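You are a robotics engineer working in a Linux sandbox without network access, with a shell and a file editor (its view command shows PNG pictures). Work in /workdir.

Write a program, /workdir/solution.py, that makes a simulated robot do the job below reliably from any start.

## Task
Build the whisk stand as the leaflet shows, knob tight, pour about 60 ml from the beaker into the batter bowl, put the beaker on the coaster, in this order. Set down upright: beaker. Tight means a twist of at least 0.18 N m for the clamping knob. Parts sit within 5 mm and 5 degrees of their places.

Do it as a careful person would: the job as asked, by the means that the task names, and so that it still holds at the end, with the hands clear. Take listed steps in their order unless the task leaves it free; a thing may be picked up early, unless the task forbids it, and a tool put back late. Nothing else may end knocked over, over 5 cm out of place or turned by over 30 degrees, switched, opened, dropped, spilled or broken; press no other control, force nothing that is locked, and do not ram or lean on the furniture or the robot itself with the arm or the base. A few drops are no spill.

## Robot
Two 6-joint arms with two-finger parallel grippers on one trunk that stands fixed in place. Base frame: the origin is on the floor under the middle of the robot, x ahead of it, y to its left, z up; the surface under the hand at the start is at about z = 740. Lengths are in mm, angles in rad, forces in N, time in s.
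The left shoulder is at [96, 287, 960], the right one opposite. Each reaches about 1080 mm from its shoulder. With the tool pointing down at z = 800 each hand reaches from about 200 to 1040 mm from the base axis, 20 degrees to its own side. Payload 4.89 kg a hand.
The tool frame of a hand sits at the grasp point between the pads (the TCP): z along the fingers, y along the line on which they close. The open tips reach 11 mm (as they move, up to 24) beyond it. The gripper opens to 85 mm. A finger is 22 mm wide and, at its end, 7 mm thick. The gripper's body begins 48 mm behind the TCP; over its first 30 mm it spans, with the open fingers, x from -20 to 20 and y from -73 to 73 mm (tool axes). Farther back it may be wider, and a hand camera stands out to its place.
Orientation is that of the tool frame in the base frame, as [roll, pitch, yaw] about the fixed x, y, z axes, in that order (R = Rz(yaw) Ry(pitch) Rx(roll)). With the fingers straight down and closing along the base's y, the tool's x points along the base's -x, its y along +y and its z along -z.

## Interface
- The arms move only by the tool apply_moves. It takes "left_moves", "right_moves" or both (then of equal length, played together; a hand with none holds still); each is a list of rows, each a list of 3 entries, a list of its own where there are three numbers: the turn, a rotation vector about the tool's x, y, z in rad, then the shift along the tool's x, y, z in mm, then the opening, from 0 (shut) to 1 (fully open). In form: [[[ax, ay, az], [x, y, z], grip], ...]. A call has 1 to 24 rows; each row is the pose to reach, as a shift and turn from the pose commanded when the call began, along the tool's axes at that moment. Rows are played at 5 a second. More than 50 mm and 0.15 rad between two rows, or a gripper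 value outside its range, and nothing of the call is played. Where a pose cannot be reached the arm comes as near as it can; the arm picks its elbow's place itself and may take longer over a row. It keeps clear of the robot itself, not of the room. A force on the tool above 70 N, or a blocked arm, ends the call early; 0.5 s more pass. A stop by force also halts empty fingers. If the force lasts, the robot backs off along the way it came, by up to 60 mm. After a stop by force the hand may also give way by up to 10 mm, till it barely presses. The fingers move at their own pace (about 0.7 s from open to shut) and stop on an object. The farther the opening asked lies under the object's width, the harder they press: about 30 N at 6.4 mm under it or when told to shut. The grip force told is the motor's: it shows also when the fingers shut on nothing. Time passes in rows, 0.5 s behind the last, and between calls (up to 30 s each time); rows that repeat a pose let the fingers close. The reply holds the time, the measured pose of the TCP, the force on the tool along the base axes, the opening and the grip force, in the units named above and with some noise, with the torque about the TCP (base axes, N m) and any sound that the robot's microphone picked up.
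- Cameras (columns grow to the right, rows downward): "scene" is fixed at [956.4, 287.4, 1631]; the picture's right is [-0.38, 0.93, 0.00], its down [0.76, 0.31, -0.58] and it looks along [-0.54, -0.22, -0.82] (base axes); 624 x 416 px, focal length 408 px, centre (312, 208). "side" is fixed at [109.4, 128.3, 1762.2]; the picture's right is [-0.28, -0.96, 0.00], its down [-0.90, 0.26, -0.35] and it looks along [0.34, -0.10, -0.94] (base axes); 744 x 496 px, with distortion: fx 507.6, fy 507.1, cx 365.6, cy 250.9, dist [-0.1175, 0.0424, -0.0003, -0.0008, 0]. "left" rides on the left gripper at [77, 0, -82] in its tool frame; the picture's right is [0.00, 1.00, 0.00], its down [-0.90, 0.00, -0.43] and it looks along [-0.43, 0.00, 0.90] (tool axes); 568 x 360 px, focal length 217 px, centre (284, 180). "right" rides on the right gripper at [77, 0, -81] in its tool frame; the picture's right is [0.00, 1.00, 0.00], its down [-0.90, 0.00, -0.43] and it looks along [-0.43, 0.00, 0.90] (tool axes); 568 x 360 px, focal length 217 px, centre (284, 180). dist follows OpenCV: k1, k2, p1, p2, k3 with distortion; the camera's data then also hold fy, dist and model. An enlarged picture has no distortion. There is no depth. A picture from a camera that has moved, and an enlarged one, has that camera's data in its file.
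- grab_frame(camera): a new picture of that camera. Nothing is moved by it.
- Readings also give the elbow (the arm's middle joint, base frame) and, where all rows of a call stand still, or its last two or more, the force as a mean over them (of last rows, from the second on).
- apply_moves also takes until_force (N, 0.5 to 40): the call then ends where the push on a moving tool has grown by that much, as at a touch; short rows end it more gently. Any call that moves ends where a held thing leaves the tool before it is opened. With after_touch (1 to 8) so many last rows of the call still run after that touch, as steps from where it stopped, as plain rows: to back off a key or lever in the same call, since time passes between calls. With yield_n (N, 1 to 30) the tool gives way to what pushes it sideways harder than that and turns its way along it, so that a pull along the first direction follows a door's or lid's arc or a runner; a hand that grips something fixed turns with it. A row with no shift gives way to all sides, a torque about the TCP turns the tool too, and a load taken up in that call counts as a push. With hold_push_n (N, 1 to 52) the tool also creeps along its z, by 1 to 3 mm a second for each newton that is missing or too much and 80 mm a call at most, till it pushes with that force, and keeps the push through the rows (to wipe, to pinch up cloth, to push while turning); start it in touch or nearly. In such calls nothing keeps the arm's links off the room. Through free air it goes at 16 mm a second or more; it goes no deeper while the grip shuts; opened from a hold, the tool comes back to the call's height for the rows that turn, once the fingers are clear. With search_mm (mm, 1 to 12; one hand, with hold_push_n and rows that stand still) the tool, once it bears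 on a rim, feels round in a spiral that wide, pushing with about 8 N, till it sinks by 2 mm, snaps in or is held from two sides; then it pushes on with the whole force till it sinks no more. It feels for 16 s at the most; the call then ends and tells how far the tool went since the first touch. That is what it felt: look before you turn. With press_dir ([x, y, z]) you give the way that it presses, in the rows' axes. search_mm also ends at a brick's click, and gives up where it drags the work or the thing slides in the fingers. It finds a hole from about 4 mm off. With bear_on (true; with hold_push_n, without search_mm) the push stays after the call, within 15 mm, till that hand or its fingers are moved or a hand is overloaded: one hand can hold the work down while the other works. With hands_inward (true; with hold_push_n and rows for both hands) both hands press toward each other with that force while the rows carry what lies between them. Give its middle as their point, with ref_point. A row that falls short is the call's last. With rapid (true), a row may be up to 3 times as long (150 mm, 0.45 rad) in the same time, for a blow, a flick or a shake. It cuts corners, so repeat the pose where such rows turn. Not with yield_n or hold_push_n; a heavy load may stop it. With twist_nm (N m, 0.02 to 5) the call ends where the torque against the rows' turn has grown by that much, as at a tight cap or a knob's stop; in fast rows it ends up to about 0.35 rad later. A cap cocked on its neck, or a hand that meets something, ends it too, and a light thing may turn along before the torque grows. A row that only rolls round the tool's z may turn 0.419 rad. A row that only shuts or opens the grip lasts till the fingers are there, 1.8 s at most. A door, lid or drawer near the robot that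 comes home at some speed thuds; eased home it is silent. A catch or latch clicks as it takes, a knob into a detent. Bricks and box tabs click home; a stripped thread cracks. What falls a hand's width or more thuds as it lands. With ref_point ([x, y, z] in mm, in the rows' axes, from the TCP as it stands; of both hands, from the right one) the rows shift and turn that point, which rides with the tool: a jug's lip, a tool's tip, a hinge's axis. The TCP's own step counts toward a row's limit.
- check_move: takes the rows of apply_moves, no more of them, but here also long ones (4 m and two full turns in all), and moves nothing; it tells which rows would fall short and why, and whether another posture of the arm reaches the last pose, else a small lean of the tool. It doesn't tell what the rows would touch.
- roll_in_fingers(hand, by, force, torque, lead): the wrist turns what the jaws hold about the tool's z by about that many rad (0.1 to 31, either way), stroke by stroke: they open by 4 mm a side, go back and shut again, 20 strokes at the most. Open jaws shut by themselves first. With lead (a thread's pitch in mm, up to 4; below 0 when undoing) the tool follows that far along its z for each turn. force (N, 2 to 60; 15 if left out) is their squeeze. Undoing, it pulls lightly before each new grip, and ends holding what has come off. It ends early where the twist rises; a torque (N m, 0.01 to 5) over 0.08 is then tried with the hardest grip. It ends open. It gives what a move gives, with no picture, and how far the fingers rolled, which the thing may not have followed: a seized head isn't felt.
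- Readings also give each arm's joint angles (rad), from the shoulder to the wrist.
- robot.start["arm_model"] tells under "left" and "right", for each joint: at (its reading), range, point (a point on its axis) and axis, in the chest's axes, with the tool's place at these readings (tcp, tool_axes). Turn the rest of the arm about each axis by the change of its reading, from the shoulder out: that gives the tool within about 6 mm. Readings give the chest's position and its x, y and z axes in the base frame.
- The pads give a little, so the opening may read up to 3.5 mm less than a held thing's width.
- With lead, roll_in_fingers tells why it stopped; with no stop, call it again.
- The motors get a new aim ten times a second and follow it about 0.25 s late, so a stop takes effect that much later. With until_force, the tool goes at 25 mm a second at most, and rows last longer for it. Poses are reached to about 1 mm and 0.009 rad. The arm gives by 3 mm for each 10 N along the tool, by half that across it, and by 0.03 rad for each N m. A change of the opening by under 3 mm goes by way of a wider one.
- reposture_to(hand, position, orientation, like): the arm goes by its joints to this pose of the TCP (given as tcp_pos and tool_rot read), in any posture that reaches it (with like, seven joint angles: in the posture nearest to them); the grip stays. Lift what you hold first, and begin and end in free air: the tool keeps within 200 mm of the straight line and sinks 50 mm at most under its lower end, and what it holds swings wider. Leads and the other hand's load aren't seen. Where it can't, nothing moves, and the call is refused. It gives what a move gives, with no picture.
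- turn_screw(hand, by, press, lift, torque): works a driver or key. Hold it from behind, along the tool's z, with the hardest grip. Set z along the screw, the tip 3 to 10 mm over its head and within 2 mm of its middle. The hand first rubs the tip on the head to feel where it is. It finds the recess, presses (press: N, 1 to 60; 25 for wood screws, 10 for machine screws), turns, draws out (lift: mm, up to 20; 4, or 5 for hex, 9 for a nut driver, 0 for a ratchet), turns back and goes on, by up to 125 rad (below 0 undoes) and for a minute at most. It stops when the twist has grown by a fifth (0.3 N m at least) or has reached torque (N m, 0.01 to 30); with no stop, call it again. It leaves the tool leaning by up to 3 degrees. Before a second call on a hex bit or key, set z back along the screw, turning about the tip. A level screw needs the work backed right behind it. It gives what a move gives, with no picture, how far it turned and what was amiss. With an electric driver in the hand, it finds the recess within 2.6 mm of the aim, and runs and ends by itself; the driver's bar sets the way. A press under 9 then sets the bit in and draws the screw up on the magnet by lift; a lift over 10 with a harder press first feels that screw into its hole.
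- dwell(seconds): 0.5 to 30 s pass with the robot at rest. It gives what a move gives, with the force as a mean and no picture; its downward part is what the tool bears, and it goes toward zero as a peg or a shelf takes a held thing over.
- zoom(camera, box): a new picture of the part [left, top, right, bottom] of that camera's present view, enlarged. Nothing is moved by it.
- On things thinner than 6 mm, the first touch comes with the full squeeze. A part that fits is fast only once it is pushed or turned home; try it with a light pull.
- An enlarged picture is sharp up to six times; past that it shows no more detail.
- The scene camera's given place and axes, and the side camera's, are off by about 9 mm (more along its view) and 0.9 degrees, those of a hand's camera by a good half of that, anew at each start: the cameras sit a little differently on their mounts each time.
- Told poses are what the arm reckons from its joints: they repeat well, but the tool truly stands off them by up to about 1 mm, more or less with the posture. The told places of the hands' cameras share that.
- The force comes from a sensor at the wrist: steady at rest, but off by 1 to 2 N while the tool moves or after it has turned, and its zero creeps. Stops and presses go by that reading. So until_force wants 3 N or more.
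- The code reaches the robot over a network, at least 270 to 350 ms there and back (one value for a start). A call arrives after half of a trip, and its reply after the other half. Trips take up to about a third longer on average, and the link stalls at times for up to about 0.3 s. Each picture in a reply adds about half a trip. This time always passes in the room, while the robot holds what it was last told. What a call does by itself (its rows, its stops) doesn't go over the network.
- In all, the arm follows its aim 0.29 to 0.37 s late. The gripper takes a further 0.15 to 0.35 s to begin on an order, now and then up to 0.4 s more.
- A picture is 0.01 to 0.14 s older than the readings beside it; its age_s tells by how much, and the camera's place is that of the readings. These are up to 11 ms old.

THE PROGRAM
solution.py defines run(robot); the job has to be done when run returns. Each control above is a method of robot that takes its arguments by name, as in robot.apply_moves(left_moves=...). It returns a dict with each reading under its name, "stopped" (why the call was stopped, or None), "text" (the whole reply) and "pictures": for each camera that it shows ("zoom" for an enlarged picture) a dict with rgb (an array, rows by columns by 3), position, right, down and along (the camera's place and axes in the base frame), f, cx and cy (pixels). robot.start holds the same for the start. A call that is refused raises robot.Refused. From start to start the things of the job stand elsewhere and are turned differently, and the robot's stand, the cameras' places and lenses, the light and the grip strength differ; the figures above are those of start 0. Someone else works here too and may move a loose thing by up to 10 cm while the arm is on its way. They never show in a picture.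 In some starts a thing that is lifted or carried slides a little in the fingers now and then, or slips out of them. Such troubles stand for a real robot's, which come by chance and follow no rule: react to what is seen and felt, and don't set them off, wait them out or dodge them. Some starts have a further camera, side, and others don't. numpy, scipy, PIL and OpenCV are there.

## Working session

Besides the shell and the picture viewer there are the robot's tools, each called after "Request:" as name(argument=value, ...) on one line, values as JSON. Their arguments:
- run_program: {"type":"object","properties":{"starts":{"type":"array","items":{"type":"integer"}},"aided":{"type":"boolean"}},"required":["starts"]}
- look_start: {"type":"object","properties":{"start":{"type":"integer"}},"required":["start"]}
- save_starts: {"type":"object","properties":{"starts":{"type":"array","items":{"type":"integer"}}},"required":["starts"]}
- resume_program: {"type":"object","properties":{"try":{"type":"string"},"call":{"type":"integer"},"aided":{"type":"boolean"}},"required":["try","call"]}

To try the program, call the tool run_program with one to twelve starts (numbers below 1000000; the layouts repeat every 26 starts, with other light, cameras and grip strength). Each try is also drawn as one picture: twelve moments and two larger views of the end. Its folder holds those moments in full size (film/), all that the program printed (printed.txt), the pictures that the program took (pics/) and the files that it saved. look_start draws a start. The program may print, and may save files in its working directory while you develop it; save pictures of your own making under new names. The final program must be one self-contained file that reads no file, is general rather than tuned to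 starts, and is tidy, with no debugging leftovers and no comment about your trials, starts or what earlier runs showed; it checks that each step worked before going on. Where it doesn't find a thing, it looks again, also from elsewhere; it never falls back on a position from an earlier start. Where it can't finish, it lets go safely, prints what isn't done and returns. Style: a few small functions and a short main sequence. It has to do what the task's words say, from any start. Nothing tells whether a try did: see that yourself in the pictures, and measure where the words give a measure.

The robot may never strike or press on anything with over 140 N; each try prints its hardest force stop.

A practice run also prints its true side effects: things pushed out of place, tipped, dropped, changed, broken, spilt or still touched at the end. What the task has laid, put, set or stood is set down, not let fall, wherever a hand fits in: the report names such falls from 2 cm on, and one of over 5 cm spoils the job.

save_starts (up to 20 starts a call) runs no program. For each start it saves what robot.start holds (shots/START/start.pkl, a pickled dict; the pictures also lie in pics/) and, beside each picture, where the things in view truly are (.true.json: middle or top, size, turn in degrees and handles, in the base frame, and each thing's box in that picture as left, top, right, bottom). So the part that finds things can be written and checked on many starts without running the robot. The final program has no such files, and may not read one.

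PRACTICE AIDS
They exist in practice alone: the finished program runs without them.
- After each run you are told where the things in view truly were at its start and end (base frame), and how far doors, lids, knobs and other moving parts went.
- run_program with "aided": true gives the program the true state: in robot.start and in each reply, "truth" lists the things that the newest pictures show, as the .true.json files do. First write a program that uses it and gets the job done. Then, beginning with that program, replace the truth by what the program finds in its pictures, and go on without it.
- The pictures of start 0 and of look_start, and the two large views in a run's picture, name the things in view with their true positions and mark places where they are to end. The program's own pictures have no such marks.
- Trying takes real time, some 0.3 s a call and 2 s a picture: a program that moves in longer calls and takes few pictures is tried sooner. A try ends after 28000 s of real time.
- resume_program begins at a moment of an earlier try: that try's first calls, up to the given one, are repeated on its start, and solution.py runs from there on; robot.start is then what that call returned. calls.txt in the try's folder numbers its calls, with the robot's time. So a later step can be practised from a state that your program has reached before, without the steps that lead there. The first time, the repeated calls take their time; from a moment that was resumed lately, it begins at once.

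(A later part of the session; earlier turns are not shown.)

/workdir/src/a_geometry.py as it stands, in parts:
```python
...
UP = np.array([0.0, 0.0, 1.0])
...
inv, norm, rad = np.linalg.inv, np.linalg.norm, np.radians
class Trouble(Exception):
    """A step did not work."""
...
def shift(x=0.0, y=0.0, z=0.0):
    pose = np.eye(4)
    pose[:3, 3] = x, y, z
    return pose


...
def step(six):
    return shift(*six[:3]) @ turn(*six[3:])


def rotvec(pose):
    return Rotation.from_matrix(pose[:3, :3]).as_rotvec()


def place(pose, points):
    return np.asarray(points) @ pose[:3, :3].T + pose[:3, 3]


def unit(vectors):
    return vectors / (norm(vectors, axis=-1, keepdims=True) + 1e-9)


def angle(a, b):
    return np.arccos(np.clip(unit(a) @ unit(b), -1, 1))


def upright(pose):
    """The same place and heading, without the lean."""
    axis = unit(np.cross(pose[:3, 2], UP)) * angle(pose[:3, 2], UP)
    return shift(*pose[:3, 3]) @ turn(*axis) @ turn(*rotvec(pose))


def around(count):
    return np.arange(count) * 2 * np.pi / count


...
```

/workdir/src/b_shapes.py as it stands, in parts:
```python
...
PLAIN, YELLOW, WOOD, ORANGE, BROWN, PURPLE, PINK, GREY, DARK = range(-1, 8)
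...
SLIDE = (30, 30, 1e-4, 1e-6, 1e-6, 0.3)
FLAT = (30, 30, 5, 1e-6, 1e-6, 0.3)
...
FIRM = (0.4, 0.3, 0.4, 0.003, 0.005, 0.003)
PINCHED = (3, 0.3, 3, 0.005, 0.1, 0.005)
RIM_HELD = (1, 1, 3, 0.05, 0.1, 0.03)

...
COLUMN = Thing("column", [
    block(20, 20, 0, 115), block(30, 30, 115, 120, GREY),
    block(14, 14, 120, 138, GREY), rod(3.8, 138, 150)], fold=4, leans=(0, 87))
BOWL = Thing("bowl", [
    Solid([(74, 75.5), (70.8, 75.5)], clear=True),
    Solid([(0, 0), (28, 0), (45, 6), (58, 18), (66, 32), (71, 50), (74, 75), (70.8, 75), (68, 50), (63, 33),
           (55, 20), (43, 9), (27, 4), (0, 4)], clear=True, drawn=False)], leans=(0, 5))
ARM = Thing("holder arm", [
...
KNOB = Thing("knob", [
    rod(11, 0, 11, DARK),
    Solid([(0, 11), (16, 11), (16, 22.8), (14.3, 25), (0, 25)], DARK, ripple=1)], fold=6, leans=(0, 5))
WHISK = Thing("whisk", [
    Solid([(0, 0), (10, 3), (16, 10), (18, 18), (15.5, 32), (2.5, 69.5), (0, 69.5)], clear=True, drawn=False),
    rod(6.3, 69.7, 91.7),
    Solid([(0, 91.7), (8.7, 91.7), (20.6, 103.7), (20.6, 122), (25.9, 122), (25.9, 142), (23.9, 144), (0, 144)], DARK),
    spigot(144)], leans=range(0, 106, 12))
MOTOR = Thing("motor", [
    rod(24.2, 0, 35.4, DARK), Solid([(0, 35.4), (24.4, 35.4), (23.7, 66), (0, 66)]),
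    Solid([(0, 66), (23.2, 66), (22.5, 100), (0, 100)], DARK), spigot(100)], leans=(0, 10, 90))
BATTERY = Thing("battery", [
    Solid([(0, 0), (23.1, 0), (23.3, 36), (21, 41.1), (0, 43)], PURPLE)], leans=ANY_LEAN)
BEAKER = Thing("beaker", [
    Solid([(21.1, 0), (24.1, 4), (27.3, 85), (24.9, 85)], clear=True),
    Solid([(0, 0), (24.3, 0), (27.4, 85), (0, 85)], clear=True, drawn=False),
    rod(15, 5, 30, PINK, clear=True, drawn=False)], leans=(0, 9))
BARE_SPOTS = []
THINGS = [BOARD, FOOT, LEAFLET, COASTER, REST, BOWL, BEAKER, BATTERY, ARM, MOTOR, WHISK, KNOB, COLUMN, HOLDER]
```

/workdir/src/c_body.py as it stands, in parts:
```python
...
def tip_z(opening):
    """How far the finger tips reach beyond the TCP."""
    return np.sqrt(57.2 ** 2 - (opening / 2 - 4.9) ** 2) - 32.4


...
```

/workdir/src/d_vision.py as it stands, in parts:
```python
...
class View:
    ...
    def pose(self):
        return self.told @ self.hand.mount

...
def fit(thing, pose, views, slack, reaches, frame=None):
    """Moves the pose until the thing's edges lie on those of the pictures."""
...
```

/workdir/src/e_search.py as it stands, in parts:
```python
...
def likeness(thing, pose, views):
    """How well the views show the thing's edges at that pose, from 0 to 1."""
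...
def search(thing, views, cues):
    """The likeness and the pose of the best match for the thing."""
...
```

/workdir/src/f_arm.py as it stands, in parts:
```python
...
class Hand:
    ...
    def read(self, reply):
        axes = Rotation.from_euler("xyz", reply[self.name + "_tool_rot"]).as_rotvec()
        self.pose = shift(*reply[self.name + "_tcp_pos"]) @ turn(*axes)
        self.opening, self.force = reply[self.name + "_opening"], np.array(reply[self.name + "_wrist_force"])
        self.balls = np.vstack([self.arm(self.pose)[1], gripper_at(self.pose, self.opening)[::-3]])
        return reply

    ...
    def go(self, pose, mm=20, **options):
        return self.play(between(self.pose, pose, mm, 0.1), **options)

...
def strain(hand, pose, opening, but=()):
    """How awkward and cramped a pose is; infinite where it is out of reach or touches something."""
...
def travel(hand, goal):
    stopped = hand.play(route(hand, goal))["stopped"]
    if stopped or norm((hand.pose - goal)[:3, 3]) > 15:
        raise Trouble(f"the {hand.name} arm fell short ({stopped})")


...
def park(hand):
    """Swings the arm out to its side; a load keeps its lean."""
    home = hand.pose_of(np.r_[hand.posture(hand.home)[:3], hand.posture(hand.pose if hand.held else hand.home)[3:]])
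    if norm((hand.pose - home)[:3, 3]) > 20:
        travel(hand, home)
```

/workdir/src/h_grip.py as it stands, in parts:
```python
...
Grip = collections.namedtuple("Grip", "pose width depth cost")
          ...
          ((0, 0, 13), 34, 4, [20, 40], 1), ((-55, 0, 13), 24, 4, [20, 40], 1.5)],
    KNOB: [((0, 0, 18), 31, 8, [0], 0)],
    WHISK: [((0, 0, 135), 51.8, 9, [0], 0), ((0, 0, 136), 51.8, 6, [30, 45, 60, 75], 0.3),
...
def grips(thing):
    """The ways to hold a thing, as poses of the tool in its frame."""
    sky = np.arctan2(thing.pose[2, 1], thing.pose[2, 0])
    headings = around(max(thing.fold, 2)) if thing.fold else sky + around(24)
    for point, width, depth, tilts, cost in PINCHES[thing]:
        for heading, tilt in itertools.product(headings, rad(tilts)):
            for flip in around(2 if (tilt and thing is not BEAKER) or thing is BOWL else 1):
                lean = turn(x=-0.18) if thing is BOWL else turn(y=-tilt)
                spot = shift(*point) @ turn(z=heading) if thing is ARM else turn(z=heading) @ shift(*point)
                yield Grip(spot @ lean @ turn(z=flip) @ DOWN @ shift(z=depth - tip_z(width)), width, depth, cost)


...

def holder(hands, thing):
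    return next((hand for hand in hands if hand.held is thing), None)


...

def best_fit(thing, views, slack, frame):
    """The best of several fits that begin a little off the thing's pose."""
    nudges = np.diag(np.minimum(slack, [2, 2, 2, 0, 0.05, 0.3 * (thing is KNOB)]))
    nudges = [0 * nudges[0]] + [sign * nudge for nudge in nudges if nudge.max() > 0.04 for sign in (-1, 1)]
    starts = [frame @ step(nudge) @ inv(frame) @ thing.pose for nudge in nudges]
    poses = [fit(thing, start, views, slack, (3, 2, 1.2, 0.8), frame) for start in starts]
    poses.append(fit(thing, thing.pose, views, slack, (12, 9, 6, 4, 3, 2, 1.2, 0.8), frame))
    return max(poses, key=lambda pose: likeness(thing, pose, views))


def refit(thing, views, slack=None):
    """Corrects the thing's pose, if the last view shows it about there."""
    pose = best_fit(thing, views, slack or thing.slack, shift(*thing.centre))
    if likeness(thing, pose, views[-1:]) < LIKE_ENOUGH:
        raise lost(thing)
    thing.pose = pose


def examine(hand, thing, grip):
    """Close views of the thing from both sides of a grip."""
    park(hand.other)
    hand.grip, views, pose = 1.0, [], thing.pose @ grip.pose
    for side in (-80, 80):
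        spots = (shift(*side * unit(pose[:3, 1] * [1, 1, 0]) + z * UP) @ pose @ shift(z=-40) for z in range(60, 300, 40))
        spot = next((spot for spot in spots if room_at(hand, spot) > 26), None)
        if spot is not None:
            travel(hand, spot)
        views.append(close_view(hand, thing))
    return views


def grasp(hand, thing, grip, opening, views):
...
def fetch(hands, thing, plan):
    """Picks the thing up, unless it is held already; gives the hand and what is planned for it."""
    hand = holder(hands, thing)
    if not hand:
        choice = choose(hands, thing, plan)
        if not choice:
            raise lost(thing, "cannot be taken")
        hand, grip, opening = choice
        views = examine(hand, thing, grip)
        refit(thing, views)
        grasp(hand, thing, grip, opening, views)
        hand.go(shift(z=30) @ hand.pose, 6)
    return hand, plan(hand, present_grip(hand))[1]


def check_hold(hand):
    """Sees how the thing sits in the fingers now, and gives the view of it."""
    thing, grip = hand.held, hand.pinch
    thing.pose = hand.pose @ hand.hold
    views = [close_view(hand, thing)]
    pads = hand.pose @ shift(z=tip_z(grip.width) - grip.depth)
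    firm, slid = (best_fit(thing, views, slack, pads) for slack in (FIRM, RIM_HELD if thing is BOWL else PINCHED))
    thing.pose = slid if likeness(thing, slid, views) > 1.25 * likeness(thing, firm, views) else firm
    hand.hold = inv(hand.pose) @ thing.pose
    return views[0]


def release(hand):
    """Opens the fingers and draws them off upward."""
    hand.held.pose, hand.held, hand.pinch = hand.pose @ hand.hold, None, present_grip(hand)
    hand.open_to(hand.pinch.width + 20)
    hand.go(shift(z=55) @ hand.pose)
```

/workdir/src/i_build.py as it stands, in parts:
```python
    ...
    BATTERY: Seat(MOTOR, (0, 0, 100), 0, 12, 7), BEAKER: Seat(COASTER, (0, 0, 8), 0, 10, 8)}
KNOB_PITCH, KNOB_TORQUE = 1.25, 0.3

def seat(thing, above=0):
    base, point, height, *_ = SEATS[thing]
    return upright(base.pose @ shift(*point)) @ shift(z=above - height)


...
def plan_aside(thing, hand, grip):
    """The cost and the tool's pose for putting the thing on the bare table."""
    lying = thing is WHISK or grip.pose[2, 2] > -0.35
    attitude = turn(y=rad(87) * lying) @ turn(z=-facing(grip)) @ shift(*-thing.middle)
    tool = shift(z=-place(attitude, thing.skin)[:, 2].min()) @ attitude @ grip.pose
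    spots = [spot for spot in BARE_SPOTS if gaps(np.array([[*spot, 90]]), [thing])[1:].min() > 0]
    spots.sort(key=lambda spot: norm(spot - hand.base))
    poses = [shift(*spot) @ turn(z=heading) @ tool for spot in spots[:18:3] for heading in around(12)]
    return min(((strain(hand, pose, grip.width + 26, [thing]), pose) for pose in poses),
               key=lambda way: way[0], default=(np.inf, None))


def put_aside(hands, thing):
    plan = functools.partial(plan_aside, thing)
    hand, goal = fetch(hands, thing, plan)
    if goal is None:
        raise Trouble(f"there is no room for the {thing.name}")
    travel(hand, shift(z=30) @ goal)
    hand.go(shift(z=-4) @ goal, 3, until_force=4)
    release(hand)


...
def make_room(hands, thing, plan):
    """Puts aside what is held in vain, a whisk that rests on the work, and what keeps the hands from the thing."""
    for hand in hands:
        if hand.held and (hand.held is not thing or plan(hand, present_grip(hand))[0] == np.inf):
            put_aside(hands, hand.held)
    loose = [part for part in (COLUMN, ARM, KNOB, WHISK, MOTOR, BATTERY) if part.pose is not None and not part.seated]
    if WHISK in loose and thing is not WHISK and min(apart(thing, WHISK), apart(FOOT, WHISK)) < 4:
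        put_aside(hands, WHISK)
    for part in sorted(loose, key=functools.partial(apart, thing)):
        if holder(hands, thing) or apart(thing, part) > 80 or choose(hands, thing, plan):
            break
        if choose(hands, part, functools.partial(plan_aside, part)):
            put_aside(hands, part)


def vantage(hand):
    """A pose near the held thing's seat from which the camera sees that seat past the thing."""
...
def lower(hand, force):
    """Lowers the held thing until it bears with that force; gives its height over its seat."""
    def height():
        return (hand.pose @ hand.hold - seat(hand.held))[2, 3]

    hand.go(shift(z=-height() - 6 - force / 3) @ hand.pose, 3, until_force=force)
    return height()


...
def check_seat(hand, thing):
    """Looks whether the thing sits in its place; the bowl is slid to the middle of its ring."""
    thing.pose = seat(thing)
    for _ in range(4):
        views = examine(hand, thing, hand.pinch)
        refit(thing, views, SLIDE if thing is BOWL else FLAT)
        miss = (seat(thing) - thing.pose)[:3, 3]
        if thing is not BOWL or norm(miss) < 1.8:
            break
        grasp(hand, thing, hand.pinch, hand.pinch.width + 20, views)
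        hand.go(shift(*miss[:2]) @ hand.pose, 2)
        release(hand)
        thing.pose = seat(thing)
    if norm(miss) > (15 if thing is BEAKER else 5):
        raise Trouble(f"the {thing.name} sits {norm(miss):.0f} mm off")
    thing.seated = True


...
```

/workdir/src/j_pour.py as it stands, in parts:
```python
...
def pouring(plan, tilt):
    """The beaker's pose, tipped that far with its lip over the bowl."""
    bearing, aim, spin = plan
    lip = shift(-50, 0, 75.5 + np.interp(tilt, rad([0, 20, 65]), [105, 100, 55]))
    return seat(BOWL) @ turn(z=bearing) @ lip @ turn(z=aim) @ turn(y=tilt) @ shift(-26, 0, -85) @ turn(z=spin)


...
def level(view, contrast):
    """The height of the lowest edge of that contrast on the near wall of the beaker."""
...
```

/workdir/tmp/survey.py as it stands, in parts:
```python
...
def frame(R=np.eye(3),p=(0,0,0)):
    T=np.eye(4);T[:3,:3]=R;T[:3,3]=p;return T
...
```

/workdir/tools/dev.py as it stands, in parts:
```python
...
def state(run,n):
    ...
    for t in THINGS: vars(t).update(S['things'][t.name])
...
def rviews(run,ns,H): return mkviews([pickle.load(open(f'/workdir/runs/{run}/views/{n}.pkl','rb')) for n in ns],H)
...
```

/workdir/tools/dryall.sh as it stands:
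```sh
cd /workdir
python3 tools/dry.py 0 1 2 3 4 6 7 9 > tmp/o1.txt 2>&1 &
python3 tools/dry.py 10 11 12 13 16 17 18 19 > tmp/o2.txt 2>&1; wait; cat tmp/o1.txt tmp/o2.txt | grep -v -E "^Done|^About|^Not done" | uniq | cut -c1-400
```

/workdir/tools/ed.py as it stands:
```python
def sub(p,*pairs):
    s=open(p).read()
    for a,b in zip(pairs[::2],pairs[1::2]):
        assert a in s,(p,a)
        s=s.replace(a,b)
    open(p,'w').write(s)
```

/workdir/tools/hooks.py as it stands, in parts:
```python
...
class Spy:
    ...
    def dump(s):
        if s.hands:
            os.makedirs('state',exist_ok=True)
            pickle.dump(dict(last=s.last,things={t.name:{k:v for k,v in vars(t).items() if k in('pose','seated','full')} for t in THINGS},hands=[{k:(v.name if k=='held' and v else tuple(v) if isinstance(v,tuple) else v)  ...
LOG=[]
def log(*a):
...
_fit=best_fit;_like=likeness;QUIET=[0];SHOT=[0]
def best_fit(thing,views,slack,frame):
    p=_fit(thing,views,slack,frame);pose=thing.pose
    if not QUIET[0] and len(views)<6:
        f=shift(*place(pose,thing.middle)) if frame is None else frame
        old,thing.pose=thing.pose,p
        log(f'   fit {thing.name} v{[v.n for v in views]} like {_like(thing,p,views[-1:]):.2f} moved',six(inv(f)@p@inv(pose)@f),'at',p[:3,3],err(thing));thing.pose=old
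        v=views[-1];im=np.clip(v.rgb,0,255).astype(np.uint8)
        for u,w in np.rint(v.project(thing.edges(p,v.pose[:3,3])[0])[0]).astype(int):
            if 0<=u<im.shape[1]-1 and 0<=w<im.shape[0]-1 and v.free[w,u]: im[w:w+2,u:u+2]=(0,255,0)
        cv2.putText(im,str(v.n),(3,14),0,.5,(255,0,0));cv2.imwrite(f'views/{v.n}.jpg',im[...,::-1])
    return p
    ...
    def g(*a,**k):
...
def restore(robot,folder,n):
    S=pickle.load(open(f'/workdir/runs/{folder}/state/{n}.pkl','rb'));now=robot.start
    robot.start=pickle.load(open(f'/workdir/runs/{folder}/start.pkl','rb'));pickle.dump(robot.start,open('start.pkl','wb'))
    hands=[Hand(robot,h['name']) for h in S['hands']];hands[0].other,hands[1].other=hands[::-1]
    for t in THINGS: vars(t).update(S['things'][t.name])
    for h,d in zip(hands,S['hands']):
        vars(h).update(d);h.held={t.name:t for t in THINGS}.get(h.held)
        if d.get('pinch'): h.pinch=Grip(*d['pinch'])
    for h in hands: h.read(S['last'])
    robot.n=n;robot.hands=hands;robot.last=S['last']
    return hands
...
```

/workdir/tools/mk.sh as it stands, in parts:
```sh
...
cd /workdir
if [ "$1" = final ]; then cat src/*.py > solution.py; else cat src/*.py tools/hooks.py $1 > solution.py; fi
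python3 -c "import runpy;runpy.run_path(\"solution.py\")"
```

View /workdir/tmp/a.png

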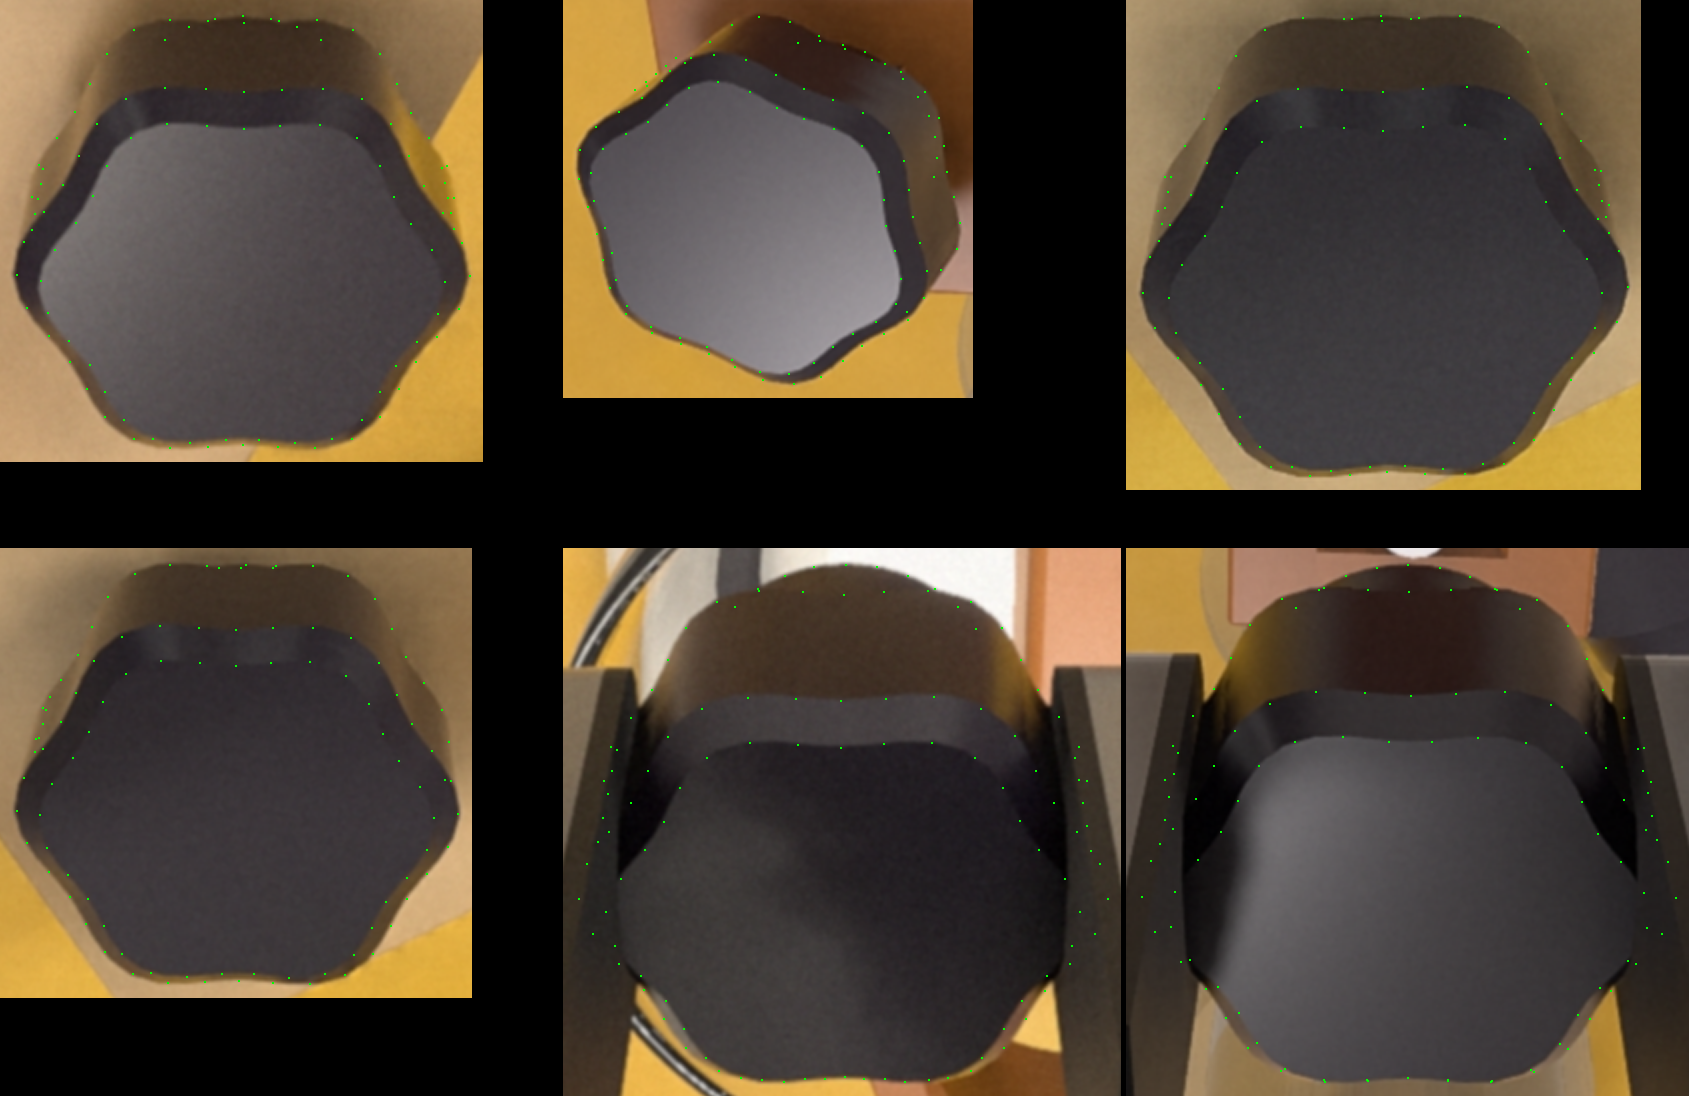

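```bash
cd /workdir && cat > tmp/p.py <<'E'
exec(open('tools/ed.py').read())
sub('src/b_shapes.py','''(16, 22.8), (14.3, 25), (0, 25)], DARK, ripple=1)''','''(16, 23), (14, 25), (0, 25)], DARK, ripple=0.8)''',
'''(27, 4), (0, 4)], clear=True, drawn=False)''','''(27, 4), (0, 4)], drawn=False)''',
'PINCHED = (3, 0.3, 3, 0.005, 0.1, 0.005)','PINCHED = (5, 0.7, 5, 0.01, 0.1, 0.01)',
'RIM_HELD = (1, 1, 3, 0.05, 0.1, 0.03)','RIM_HELD = (1, 1, 5, 0.05, 0.1, 0.03)')
sub('src/h_grip.py','(0, 0, 18), 31, 8','(0, 0, 18), 30, 8',
'''def best_fit(thing, views, slack, frame):
    """The best of several fits that begin a little off the thing's pose."""
    nudges = np.diag(np.minimum(slack, [2, 2, 2, 0, 0.05, 0.3 * (thing is KNOB)]))
    nudges = [0 * nudges[0]] + [sign * nudge for nudge in nudges if nudge.max() > 0.04 for sign in (-1, 1)]
    starts = [frame @ step(nudge) @ inv(frame) @ thing.pose for nudge in nudges]
    poses = [fit(thing, start, views, slack, (3, 2, 1.2, 0.8), frame) for start in starts]
    poses.append(fit(thing, thing.pose, views, slack, (12, 9, 6, 4, 3, 2, 1.2, 0.8), frame))
    return max(poses, key=lambda pose: likeness(thing, pose, views))
''','''def best_fit(thing, views, slack, frame, tries=0):
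    """The best of several fits that begin at the thing's pose or, for so many tries, a little off it."""
    nudges = np.random.default_rng(1).normal(size=(tries, 6)) * np.minimum(slack, (5, 5, 5, *[5 / thing.radius] * 3))
    starts = [thing.pose] + [frame @ step(nudge) @ inv(frame) @ thing.pose for nudge in nudges]
    rough = [fit(thing, start, views, slack, (7, 4, 2.5), frame) for start in starts]
    score = functools.partial(likeness, thing, views=views)
    starts = [thing.pose] + sorted(rough, key=score)[-3:]
    return max((fit(thing, start, views, slack, (3, 2, 1.2, 0.8), frame) for start in starts), key=score)
''')
E
python3 tmp/p.py
cat > tmp/h1.py <<'E'
exec(open('/workdir/tools/dev.py').read())
import re
cv2.setNumThreads(1)
rng=np.random.default_rng(0)
for r in sys.argv[1:]:
    L=open(f'/workdir/runs/{r}/log.txt').read().splitlines();seen=set()
    for i,l in enumerate(L):
        if '>> check_hold' not in l: continue
        n=int(re.search(r'v\[(\d+)\]',L[i-1])[1])
        H=state(r,n);V=rviews(r,[n],H);h=[h for h in H.values() if h.held][0];t={t.name:t for t in THINGS}[h.held];g=Grip(*h.pinch)
        if t in seen and t is not BEAKER: continue
        seen.add(t)
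        ref=h.pose@h.hold;pads=h.pose@shift(z=tip_z(g.width)-g.depth);sl=RIM_HELD if t is BOWL else PINCHED
        true=place(ref,t.middle)-np.array(re.search(r'err \[(.*?)\]',l)[1].split(),float)
        out=[];t0=time.process_time()
        for k in range(5):
            a=rng.uniform(0,6.3);m=[0,6,10,10,14][k];t.pose=pads@step([m*np.cos(a)*(t is not BOWL),0,m*np.sin(a),0,rng.choice([-1,1])*m*.013,0])@inv(pads)@ref
            f=best_fit(t,V,FIRM,pads);p=best_fit(t,V,sl,pads,30)
            out.append(f'{likeness(t,f,V):.2f}>{likeness(t,p,V):.2f} e{norm(place(p,t.middle)-true):4.1f} t{np.degrees(angle(p[:3,2],UP)):4.1f}')
        print(r[-2:],n,t.name[:6].ljust(6),re.search(r'tilt \S+/(\S+)',l)[1],' | '.join(out),f'{(time.process_time()-t0)/5:.1f}s',flush=True)
E
python3 tmp/h1.py 024_start1 024_start2 > tmp/o1.txt 2>&1 & python3 tmp/h1.py 024_start5 024_start14 > tmp/o2.txt 2>&1; wait; cat tmp/o1.txt tmp/o2.txt
```

```text
t1 38 column 0 0.66>0.66 e 1.0 t 0.4 | 0.40>0.67 e 1.1 t 0.4 | 0.35>0.67 e 1.0 t 0.4 | 0.08>0.66 e 1.0 t 0.4 | 0.22>0.50 e11.3 t 3.9 0.7s
t1 60 bowl   1 0.69>0.70 e 1.9 t 1.7 | 0.43>0.69 e 2.6 t 1.7 | 0.26>0.68 e 4.5 t 1.1 | 0.10>0.66 e 1.4 t 0.9 | 0.26>0.43 e 6.9 t 7.9 0.4s
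t1 122 holder 0 0.68>0.69 e 1.3 t 0.1 | 0.31>0.69 e 1.3 t 0.1 | 0.33>0.69 e 1.3 t 0.1 | 0.30>0.69 e 1.3 t 0.5 | 0.20>0.69 e 1.3 t 0.3 0.7s
t1 143 knob   0 0.30>0.32 e 2.0 t 0.1 | 0.02>0.30 e 2.0 t 0.1 | 0.01>0.32 e 2.2 t 0.3 | 0.03>0.32 e 2.2 t 0.3 | 0.03>0.11 e11.7 t25.4 0.4s
t1 186 whisk  0 0.61>0.61 e 1.2 t 0.2 | 0.14>0.61 e 1.2 t 0.1 | 0.07>0.61 e 1.3 t 0.2 | 0.28>0.58 e 1.6 t 2.9 | 0.08>0.61 e 1.3 t 0.2 0.5s
t1 210 motor  0 0.60>0.58 e 2.9 t 1.1 | 0.11>0.63 e 2.1 t 1.3 | 0.08>0.63 e 1.8 t 0.9 | 0.00>0.58 e 2.8 t 1.1 | 0.01>0.57 e 2.8 t 1.0 0.5s
t1 237 batter 2 0.41>0.43 e 1.3 t 1.3 | 0.01>0.43 e 1.3 t 1.2 | 0.10>0.43 e 1.2 t 1.2 | 0.07>0.42 e 1.3 t 1.4 | 0.04>0.44 e 1.2 t 1.3 0.4s
t1 261 beaker 0 0.36>0.37 e 1.4 t 2.8 | 0.19>0.36 e 1.4 t 3.0 | 0.12>0.36 e 1.5 t 3.1 | 0.12>0.35 e 1.9 t 3.0 | 0.13>0.33 e17.1 t 7.5 0.4s
t1 265 beaker 3 0.39>0.41 e 2.7 t 0.8 | 0.16>0.40 e 1.8 t 0.9 | 0.10>0.40 e 1.8 t 0.7 | 0.16>0.28 e10.6 t16.4 | 0.17>0.38 e 2.6 t 1.1 0.3s
t1 268 beaker 4 0.32>0.37 e 1.3 t 3.2 | 0.11>0.37 e 1.3 t 3.3 | 0.06>0.37 e 1.4 t 3.3 | 0.11>0.37 e 1.7 t 2.8 | 0.14>0.37 e 2.5 t 3.8 0.3s
t1 271 beaker 4 0.30>0.38 e 1.9 t 2.3 | 0.06>0.38 e 1.8 t 2.7 | 0.12>0.38 e 1.9 t 2.8 | 0.14>0.32 e13.3 t15.8 | 0.05>0.27 e14.1 t 5.4 0.3s
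t2 37 column 0 0.65>0.65 e 1.3 t 0.3 | 0.35>0.65 e 1.3 t 0.3 | 0.13>0.65 e 1.3 t 0.3 | 0.32>0.65 e 1.3 t 0.3 | 0.08>0.57 e 3.9 t 3.1 0.6s
t2 59 bowl   1 0.67>0.72 e 1.1 t 1.6 | 0.33>0.72 e 1.8 t 1.2 | 0.29>0.73 e 1.2 t 1.7 | 0.16>0.71 e 2.9 t 0.8 | 0.23>0.65 e 3.2 t 0.2 0.5s
t2 103 holder 0 0.68>0.68 e 1.4 t 0.2 | 0.36>0.68 e 1.3 t 0.4 | 0.19>0.68 e 1.4 t 0.3 | 0.26>0.68 e 1.4 t 0.3 | 0.21>0.68 e 1.4 t 0.3 1.0s
t2 137 knob   0 0.43>0.42 e 1.7 t 0.2 | 0.01>0.43 e 1.7 t 0.3 | 0.03>0.42 e 1.7 t 0.1 | 0.06>0.42 e 1.7 t 0.2 | 0.01>0.42 e 1.8 t 0.2 0.5s
t2 163 whisk  4 0.73>0.74 e 1.6 t 4.0 | 0.14>0.74 e 1.7 t 4.1 | 0.26>0.74 e 1.6 t 4.1 | 0.12>0.74 e 1.6 t 4.1 | 0.02>0.74 e 1.6 t 4.1 0.6s
t2 187 motor  1 0.12>0.36 e39.9 t 5.7 | 0.01>0.25 e44.1 t 5.2 | 0.02>0.17 e19.2 t16.2 | 0.02>0.58 e 6.8 t 4.2 | 0.23>0.42 e54.9 t 8.9 0.6s
t5 40 column 0 0.66>0.67 e 1.1 t 0.5 | 0.39>0.67 e 1.0 t 0.5 | 0.33>0.67 e 1.2 t 0.5 | 0.16>0.67 e 0.9 t 0.5 | 0.23>0.53 e 7.8 t 4.5 0.5s
t5 63 bowl   2 0.69>0.69 e 0.7 t 1.3 | 0.44>0.67 e 2.8 t 0.6 | 0.20>0.68 e 2.6 t 1.0 | 0.13>0.68 e 1.6 t 1.4 | 0.21>0.44 e 5.0 t 5.5 0.4s
t5 99 holder 0 0.67>0.68 e 1.5 t 0.1 | 0.23>0.68 e 1.4 t 0.6 | 0.18>0.68 e 1.5 t 0.1 | 0.17>0.67 e 1.4 t 0.4 | 0.17>0.68 e 1.4 t 0.4 0.9s
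t5 121 knob   0 0.45>0.46 e 0.8 t 0.3 | 0.06>0.46 e 0.8 t 0.2 | 0.05>0.46 e 0.8 t 0.4 | 0.04>0.46 e 0.8 t 0.5 | 0.03>0.10 e10.7 t 2.3 0.4s
t5 147 whisk  1 0.53>0.55 e 1.0 t 0.4 | 0.13>0.54 e 0.9 t 0.5 | 0.08>0.54 e 1.0 t 0.5 | 0.30>0.54 e 1.0 t 0.6 | 0.08>0.54 e 0.9 t 0.6 0.5s
t5 172 motor  1 0.63>0.65 e 0.9 t 1.1 | 0.09>0.65 e 0.9 t 0.7 | 0.08>0.66 e 1.0 t 0.7 | 0.01>0.58 e 3.5 t 1.5 | 0.02>0.56 e 3.1 t 1.2 0.5s
t5 196 batter 0 0.45>0.46 e 2.1 t 4.0 | 0.03>0.45 e 0.6 t 0.2 | 0.01>0.47 e 2.6 t 5.0 | 0.13>0.46 e 1.6 t 2.8 | 0.03>0.43 e 1.2 t 3.2 0.4s
t5 219 beaker 4 0.31>0.33 e 2.8 t 2.9 | 0.18>0.33 e 2.8 t 3.0 | 0.07>0.32 e 2.7 t 2.9 | 0.10>0.33 e 2.8 t 2.9 | 0.14>0.32 e15.0 t 6.8 0.4s
t5 223 beaker 3 0.23>0.34 e 3.2 t 5.3 | 0.12>0.34 e 3.2 t 5.5 | 0.05>0.32 e 2.9 t 5.3 | 0.13>0.28 e12.4 t20.8 | 0.10>0.33 e 2.8 t 4.1 0.4s
t5 226 beaker 1 0.25>0.38 e 2.6 t 3.7 | 0.07>0.38 e 2.5 t 3.8 | 0.01>0.38 e 2.7 t 3.8 | 0.06>0.38 e 2.5 t 3.8 | 0.08>0.27 e 5.0 t 0.6 0.3s
t5 229 beaker 1 0.28>0.39 e 2.6 t 3.7 | 0.08>0.39 e 2.6 t 3.9 | 0.10>0.40 e 2.4 t 3.8 | 0.17>0.32 e12.2 t18.4 | 0.16>0.23 e18.9 t18.2 0.5s
14 40 column 0 0.46>0.54 e 4.9 t 0.4 | 0.22>0.54 e 4.4 t 0.4 | 0.03>0.54 e20.6 t 5.2 | 0.10>0.43 e 2.6 t 1.9 | 0.17>0.30 e10.8 t 9.5 0.5s
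14 64 bowl   1 0.65>0.68 e 0.9 t 1.0 | 0.32>0.68 e 1.0 t 0.7 | 0.31>0.64 e 3.5 t 1.6 | 0.15>0.69 e 1.2 t 1.0 | 0.29>0.61 e 5.8 t 1.2 0.6s
14 110 holder 4 0.48>0.70 e 1.9 t 3.4 | 0.25>0.70 e 1.9 t 3.4 | 0.21>0.69 e 1.9 t 3.3 | 0.21>0.70 e 1.9 t 3.4 | 0.18>0.36 e 9.0 t11.7 0.7s
14 135 knob   0 0.40>0.44 e 1.5 t 0.2 | 0.01>0.45 e 1.5 t 0.2 | 0.07>0.45 e 1.4 t 0.4 | 0.03>0.44 e 1.5 t 0.2 | 0.03>0.43 e 1.3 t 0.4 0.5s
14 163 whisk  1 0.59>0.61 e 0.8 t 0.4 | 0.29>0.61 e 0.8 t 0.5 | 0.21>0.61 e 0.7 t 0.5 | 0.12>0.61 e 0.8 t 0.5 | 0.11>0.61 e 0.7 t 0.5 0.7s
14 187 motor  0 0.67>0.72 e 1.1 t 1.4 | 0.01>0.72 e 1.0 t 1.4 | 0.00>0.72 e 1.0 t 1.4 | 0.02>0.71 e 1.1 t 1.3 | 0.05>0.72 e 1.0 t 1.2 0.7s
14 210 batter 0 0.48>0.49 e 0.9 t 0.4 | 0.16>0.49 e 0.9 t 0.4 | 0.02>0.48 e 0.9 t 0.5 | 0.11>0.49 e 0.9 t 0.4 | 0.10>0.42 e 3.3 t 8.7 0.4s
14 238 beaker 1 0.35>0.35 e 2.7 t 0.9 | 0.14>0.34 e 2.8 t 0.9 | 0.10>0.32 e 3.8 t 0.8 | 0.03>0.33 e 3.6 t 1.0 | 0.03>0.30 e 5.5 t 5.1 0.4s
14 242 beaker 0 0.37>0.40 e 1.2 t 1.2 | 0.16>0.39 e 1.3 t 1.2 | 0.09>0.39 e 1.3 t 1.1 | 0.17>0.39 e 1.4 t 1.5 | 0.09>0.39 e 1.3 t 1.3 0.3s
14 246 beaker 0 0.29>0.34 e 1.9 t 1.3 | 0.12>0.35 e 2.2 t 0.9 | 0.02>0.34 e 2.1 t 0.9 | 0.12>0.33 e12.9 t20.3 | 0.08>0.29 e 2.5 t 1.5 0.4s
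14 249 beaker 0 0.30>0.34 e 1.9 t 0.5 | 0.12>0.34 e 1.9 t 0.5 | 0.13>0.34 e 2.0 t 1.0 | 0.07>0.34 e 1.9 t 0.9 | 0.03>0.34 e 1.9 t 0.8 0.4s
```

```bash
cd /workdir && cat > tmp/p.py <<'E'
exec(open('tools/ed.py').read())
sub('src/h_grip.py',
'''            for flip in around(2 if (tilt and thing is not BEAKER) or thing is BOWL else 1):''','''            for flip in around(2 if (tilt and thing not in (COLUMN, BEAKER)) or thing is BOWL else 1):''',
'''    pose = best_fit(thing, views, slack or thing.slack, shift(*thing.centre))''','''    pose = best_fit(thing, views, slack or thing.slack, shift(*thing.centre), 10)''',
'''def best_fit(thing, views, slack, frame, tries=0):
    """The best of several fits that begin at the thing's pose or, for so many tries, a little off it."""
''','''def best_fit(thing, views, slack, frame, tries=0, drops=(0,)):
    """The best of the fits that begin at the thing's pose, that far below it and, so often, a little off it."""
''',
'''    starts = [thing.pose] + [frame @ step(nudge) @ inv(frame) @ thing.pose for nudge in nudges]
    rough = [fit(thing, start, views, slack, (7, 4, 2.5), frame) for start in starts]
''','''    moves = [shift(z=-drop) for drop in drops] + [frame @ step(nudge) @ inv(frame) for nudge in nudges]
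    rough = [fit(thing, move @ thing.pose, views, slack, (7, 4, 2.5), frame) for move in moves]
''',
'''        hand.go(shift(z=30) @ hand.pose, 6)
''','''        taken_at = hand.pose
        hand.go(shift(z=30) @ taken_at, 6)
        check_hold(hand)
        if shaky(hand):
            set_down(hand, taken_at)
            raise Trouble(f"the {thing.name} slid in the fingers")
''',
'''    firm, slid = (best_fit(thing, views, slack, pads) for slack in (FIRM, RIM_HELD if thing is BOWL else PINCHED))
''','''    firm = best_fit(thing, views, FIRM, pads)
    slid = best_fit(thing, views, RIM_HELD if thing is BOWL else PINCHED, pads, 50, range(0, 45, 5))
''',
'''def release(hand):''','''def shaky(hand):
    """Whether the held thing has slid too far to work with."""
    slide = hand.hold @ hand.pinch.pose
    pads = (tip_z(hand.pinch.width) - hand.pinch.depth) * UP
    return norm(place(slide, pads) - pads) > (3 if hand.held is KNOB else 10) or norm(rotvec(slide)) > 0.25


def carry(hand, goal):
    """Takes the held thing to the goal and gives a view of it there."""
    park(hand.other)
    travel(hand, goal)
    view = check_hold(hand)
    if shaky(hand):
        raise Trouble(f"the {hand.held.name} slid in the fingers")
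    return view


def set_down(hand, goal):
    hand.go(shift(z=-12) @ goal, 2.5, until_force=4)
    release(hand)


def release(hand):''')
sub('src/i_build.py',
'''    lying = thing is WHISK or grip.pose[2, 2] > -0.35''','''    lying = thing is WHISK or (thing in (COLUMN, MOTOR, BATTERY) and grip.pose[2, 2] > -0.35)''',
'''    travel(hand, shift(z=30) @ goal)
    hand.go(shift(z=-4) @ goal, 3, until_force=4)
    release(hand)
''','''    park(hand.other)
    travel(hand, shift(z=40) @ goal)
    set_down(hand, goal)
''',
'''(hand.held is not thing or plan(''','''(hand.held is not thing or shaky(hand) or plan(''',
'''    park(hand.other)
    travel(hand, vantage(hand))
    check_hold(hand)
''','''    carry(hand, vantage(hand))
''',
'''until_force=force)
    return height()''','''until_force=force)
    return 0 if "snap" in hand.heard else height()''',
'''        refit(thing, views, SLIDE if thing is BOWL else FLAT)
        miss = (seat(thing) - thing.pose)[:3, 3]
        if thing is not BOWL or norm(miss) < 1.8:
            break
        grasp(hand, thing, hand.pinch, hand.pinch.width + 20, views)
        hand.go(shift(*miss[:2]) @ hand.pose, 2)
        release(hand)
        thing.pose = seat(thing)
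''','''        refit(thing, views, FLAT)
        miss = (seat(thing) - thing.pose)[:3, 3]
        if thing is not BOWL or norm(miss[:2]) < 2:
            break
        grasp(hand, thing, hand.pinch, hand.pinch.width + 20, views)
        hand.go(shift(*miss[:2] + PAD_GIVE * unit(miss[:2])) @ hand.pose, 2)
        release(hand)
        thing.pose = upright(thing.pose)
''',
'''KNOB_PITCH, KNOB_TORQUE = 1.25, 0.3''','''KNOB_PITCH, KNOB_TORQUE, PAD_GIVE = 1.25, 0.3, 2''')
sub('src/j_pour.py','''    park(hand.other)
    travel(hand, pouring(plan, 0) @ inv(hand.hold))
    now = level(check_hold(hand), 0.08''','''    now = level(carry(hand, pouring(plan, 0) @ inv(hand.hold)), 0.08''')
sub('tools/hooks.py','def best_fit(thing,views,slack,frame):\n    p=_fit(thing,views,slack,frame)','def best_fit(thing,views,slack,frame,*more):\n    p=_fit(thing,views,slack,frame,*more)','dict(last=s.last,','dict(last=s.last,truth=s.truth,spots=list(BARE_SPOTS),',"    for t in THINGS: vars(t).update(S['things'][t.name])","    BARE_SPOTS[:]=S.get('spots',[])\n    for t in THINGS: vars(t).update(S['things'][t.name])")
E
python3 tmp/p.py; bash tools/dryall.sh | sed -E 's/\| (bowl|hold|knob|batt|whis|beak|moto)[^|]*//g'; grep -h -A8 ">> tighten" runs/024_start1/log.txt | head -0; grep -h "roll_" runs/024_start*/log.txt | sed 's/.*op=//' | cut -c1-300
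```

```text
Trouble: the column slid in the fingers.
ROUTE left column
    [ 598.83  -27.42 1031.74] [ -0.5  687.38 313.64   0.     0.    -1.05] [(87, 'trunk'), (90, 'trunk'), (90, 'trunk'), (90, 'trunk'), (90, 'trunk'), (90, 'trunk'), (90, 'trunk'), (-100, 'reach')]
    [ 418.   -444.    926.76] [ -1.03 925.44 208.66  -0.     0.    -2.24] [(-100, 'reach'), (-100, 'reach'), (-100, 'reach'), (-100, 'reach'), (-100, 'reach'), (-100, 'reach'), (-100, 'reach'), (-100, 'reach')]
Trouble: the left arm finds no clear way.
0 110 spots 24s cpu 2 colu:l t0 0.9+0.4 | colu:l t0 0.9+0.4
Trouble: the column slid in the fingers.
Trouble: the bowl slid in the fingers.
Trouble: the knob slid in the fingers.
Trouble: the knob cannot be taken.
Traceback (most recent call last):
ValueError: not enough values to unpack (expected 2, got 0)

During handling of the above exception, another exception occurred:

Traceback (most recent call last):
  File "/workdir/tools/dry.py", line 47, in <module>
    run(R);print(s,len(BARE_SPOTS),'spots',f'{R.t:.0f}s cpu {time.process_time()-t:.0f}',' | '.join(OUT),flush=True)
    ~~~^^^
  File "<string>", line 40, in run
  File "<string>", line 8, in attempt
  File "/workdir/src/i_build.py", line 157, in mount
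    make_room(hands, thing, plan)
    ~~~~~~~~~^^^^^^^^^^^^^^^^^^^^
  File "/workdir/src/i_build.py", line 59, in make_room
    if WHISK in loose and thing is not WHISK and min(apart(thing, WHISK), apart(FOOT, WHISK)) < 4:
                                                     ~~~~~^^^^^^^^^^^^^^
  File "/workdir/src/i_build.py", line 50, in apart
    return a.distance(a.pose, place(b.pose, b.skin)).min()
           ~~~~~~~~~~^^^^^^^^^^^^^^^^^^^^^^^^^^^^^^^
  File "/workdir/src/b_shapes.py", line 133, in distance
    local = place(inv(pose), points)
                  ~~~^^^^^^
numpy.linalg.LinAlgError: 0-dimensional array given. Array must be at least two-dimensional
Trouble: the bowl slid in the fingers.
10 70 spots 232s cpu 6 colu:l t0 0.9+0.4 | colu:l t0 0.9+0.4 
Trouble: the column slid in the fingers.
Trouble: the bowl slid in the fingers.
11 113 spots 324s cpu 5 colu:l t0 1.0+0.4 | colu:l t0 1.0+0.4 | colu:l t0 1.4+0.4 | colu:l t0 1.4+0.4 | colu:l t0 1.4+0.4 | colu:l t0 1.4+0.4 
Trouble: the bowl slid in the fingers.
Trouble: the knob slid in the fingers.
Trouble: the knob cannot be taken.
Traceback (most recent call last):
ValueError: not enough values to unpack (expected 2, got 0)

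During handling of the above exception, another exception occurred:

Traceback (most recent call last):
  File "/workdir/tools/dry.py", line 47, in <module>
    run(R);print(s,len(BARE_SPOTS),'spots',f'{R.t:.0f}s cpu {time.process_time()-t:.0f}',' | '.join(OUT),flush=True)
    ~~~^^^
  File "<string>", line 40, in run
  File "<string>", line 8, in attempt
  File "/workdir/src/i_build.py", line 157, in mount
    make_room(hands, thing, plan)
    ~~~~~~~~~^^^^^^^^^^^^^^^^^^^^
  File "/workdir/src/i_build.py", line 59, in make_room
    if WHISK in loose and thing is not WHISK and min(apart(thing, WHISK), apart(FOOT, WHISK)) < 4:
                                                     ~~~~~^^^^^^^^^^^^^^
  File "/workdir/src/i_build.py", line 50, in apart
    return a.distance(a.pose, place(b.pose, b.skin)).min()
           ~~~~~~~~~~^^^^^^^^^^^^^^^^^^^^^^^^^^^^^^^
  File "/workdir/src/b_shapes.py", line 133, in distance
    local = place(inv(pose), points)
                  ~~~^^^^^^
numpy.linalg.LinAlgError: 0-dimensional array given. Array must be at least two-dimensional
44.0 fingers rolled: 17.453 | strokes: 7
44.0 fingers rolled: 15.708 | strokes: 6
44.0 fingers rolled: 4.835 | strokes: 4 | stopped: the twist at the wrist rose to the torque asked for
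43.6 fingers rolled: 20.42 | strokes: 7
43.6 fingers rolled: 15.708 | strokes: 6
43.6 fingers rolled: 1.815 | strokes: 3 | stopped: the twist at the wrist rose to the torque asked for
44.0 fingers rolled: 17.453 | strokes: 7
44.0 fingers rolled: 15.708 | strokes: 6
44.0 fingers rolled: 4.852 | strokes: 4 | stopped: the twist at the wrist rose to the torque asked for
44.1 fingers rolled: 19.548 | strokes: 7
44.1 fingers rolled: 15.708 | strokes: 6
44.1 fingers rolled: 2.234 | strokes: 3 | stopped: the twist at the wrist rose to the torque asked for
```

```bash
cd /workdir && cat > tmp/p.py <<'E'
exec(open('tools/ed.py').read())
sub('src/h_grip.py',
'''    slide = hand.hold @ hand.pinch.pose
    pads = (tip_z(hand.pinch.width) - hand.pinch.depth) * UP
    return norm(place(slide, pads) - pads) > (3 if hand.held is KNOB else 10) or norm(rotvec(slide)) > 0.25
''','''    slide, core = hand.pinch.pose @ hand.hold, (hand.pinch.pose @ pads(hand.pinch))[2, 3] * UP
    return norm(place(slide, core) - core) > (3 if hand.held is KNOB else 10) or angle(slide[:3, 2], UP) > 0.25
''',
'''    thing, grip = hand.held, hand.pinch
''','''    thing, frame = hand.held, hand.pose @ pads(hand.pinch)
''',
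'''    pads = hand.pose @ shift(z=tip_z(grip.width) - grip.depth)
''','',
'FIRM, pads)','FIRM, frame)','PINCHED, pads, 50','PINCHED, frame, 50',
'''def holder(''','''def pads(grip):
    """Where the pads meet the thing, in the tool's frame."""
    return shift(z=tip_z(grip.width) - grip.depth)


def holder(''')
sub('src/i_build.py','''    return min(((strain(hand, pose, grip.width + 26, [thing]), pose) for pose in poses),
               key=lambda way: way[0], default=(np.inf, None))''','''    costs = [max(strain(hand, shift(z=z) @ pose, grip.width + 26, [thing]) for z in (0, 100)) for pose in poses]
    return min([(np.inf, None), *zip(costs, poses)], key=lambda way: way[0])''')
E
python3 tmp/p.py; bash tools/dryall.sh | sed -E 's/\| (bowl|hold|knob|batt|whis|beak|moto)[^|]*//g'
```

```text
0 110 spots 324s cpu 18 colu:l t0 0.9+0.4 | colu:l t0 0.9+0.4 
1 130 spots 381s cpu 21 colu:l t0 0.9+0.4 | colu:l t0 0.9+0.4 | NO whisk 
2 105 spots 367s cpu 18 colu:l t0 1.2+0.4 | colu:l t0 1.2+0.4 
3 96 spots 358s cpu 20 colu:r t0 0.9+0.4 | colu:r t0 0.9+0.4 
4 77 spots 363s cpu 19 colu:r t0 0.9+0.4 | colu:r t0 0.9+0.4 
6 100 spots 325s cpu 21 colu:r t45 2.0+0.8 | colu:r t45 2.0+0.8 
7 84 spots 343s cpu 17 colu:r t0 0.9+0.4 | colu:r t0 0.9+0.4 
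Trouble: the column cannot be taken.
Traceback (most recent call last):
ValueError: not enough values to unpack (expected 2, got 0)

During handling of the above exception, another exception occurred:

Traceback (most recent call last):
  File "/workdir/tools/dry.py", line 47, in <module>
    run(R);print(s,len(BARE_SPOTS),'spots',f'{R.t:.0f}s cpu {time.process_time()-t:.0f}',' | '.join(OUT),flush=True)
    ~~~^^^
  File "<string>", line 40, in run
  File "<string>", line 8, in attempt
  File "/workdir/src/i_build.py", line 157, in mount
    make_room(hands, thing, plan)
    ~~~~~~~~~^^^^^^^^^^^^^^^^^^^^
  File "/workdir/src/i_build.py", line 59, in make_room
    if WHISK in loose and thing is not WHISK and min(apart(thing, WHISK), apart(FOOT, WHISK)) < 4:
                                                     ~~~~~^^^^^^^^^^^^^^
  File "/workdir/src/i_build.py", line 50, in apart
    return a.distance(a.pose, place(b.pose, b.skin)).min()
           ~~~~~~~~~~^^^^^^^^^^^^^^^^^^^^^^^^^^^^^^^
  File "/workdir/src/b_shapes.py", line 133, in distance
    local = place(inv(pose), points)
                  ~~~^^^^^^
numpy.linalg.LinAlgError: 0-dimensional array given. Array must be at least two-dimensional
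10 70 spots 330s cpu 21 colu:l t0 0.9+0.4 | colu:l t0 0.9+0.4 
11 113 spots 342s cpu 16 colu:l t0 1.0+0.4 | colu:l t0 1.0+0.4 
12 70 spots 368s cpu 19 colu:l t0 0.9+0.4 | colu:l t0 0.9+0.4 
13 115 spots 381s cpu 17 colu:r t45 2.4+0.7 | colu:r t45 2.4+0.7 
16 134 spots 394s cpu 27 whis:r t45 1.4+0.7 cpu7 | colu:r t0 1.0+0.4 | colu:r t0 1.0+0.4 
17 103 spots 376s cpu 19 whis:l t75 2.8+0.5 | colu:l t0 1.0+0.4 | colu:l t0 1.0+0.4 
18 62 spots 340s cpu 16 colu:r t0 1.0+0.4 | colu:r t0 1.0+0.4 
19 86 spots 337s cpu 14 colu:r t60 1.7+1.2 | colu:r t60 1.7+1.2 
```

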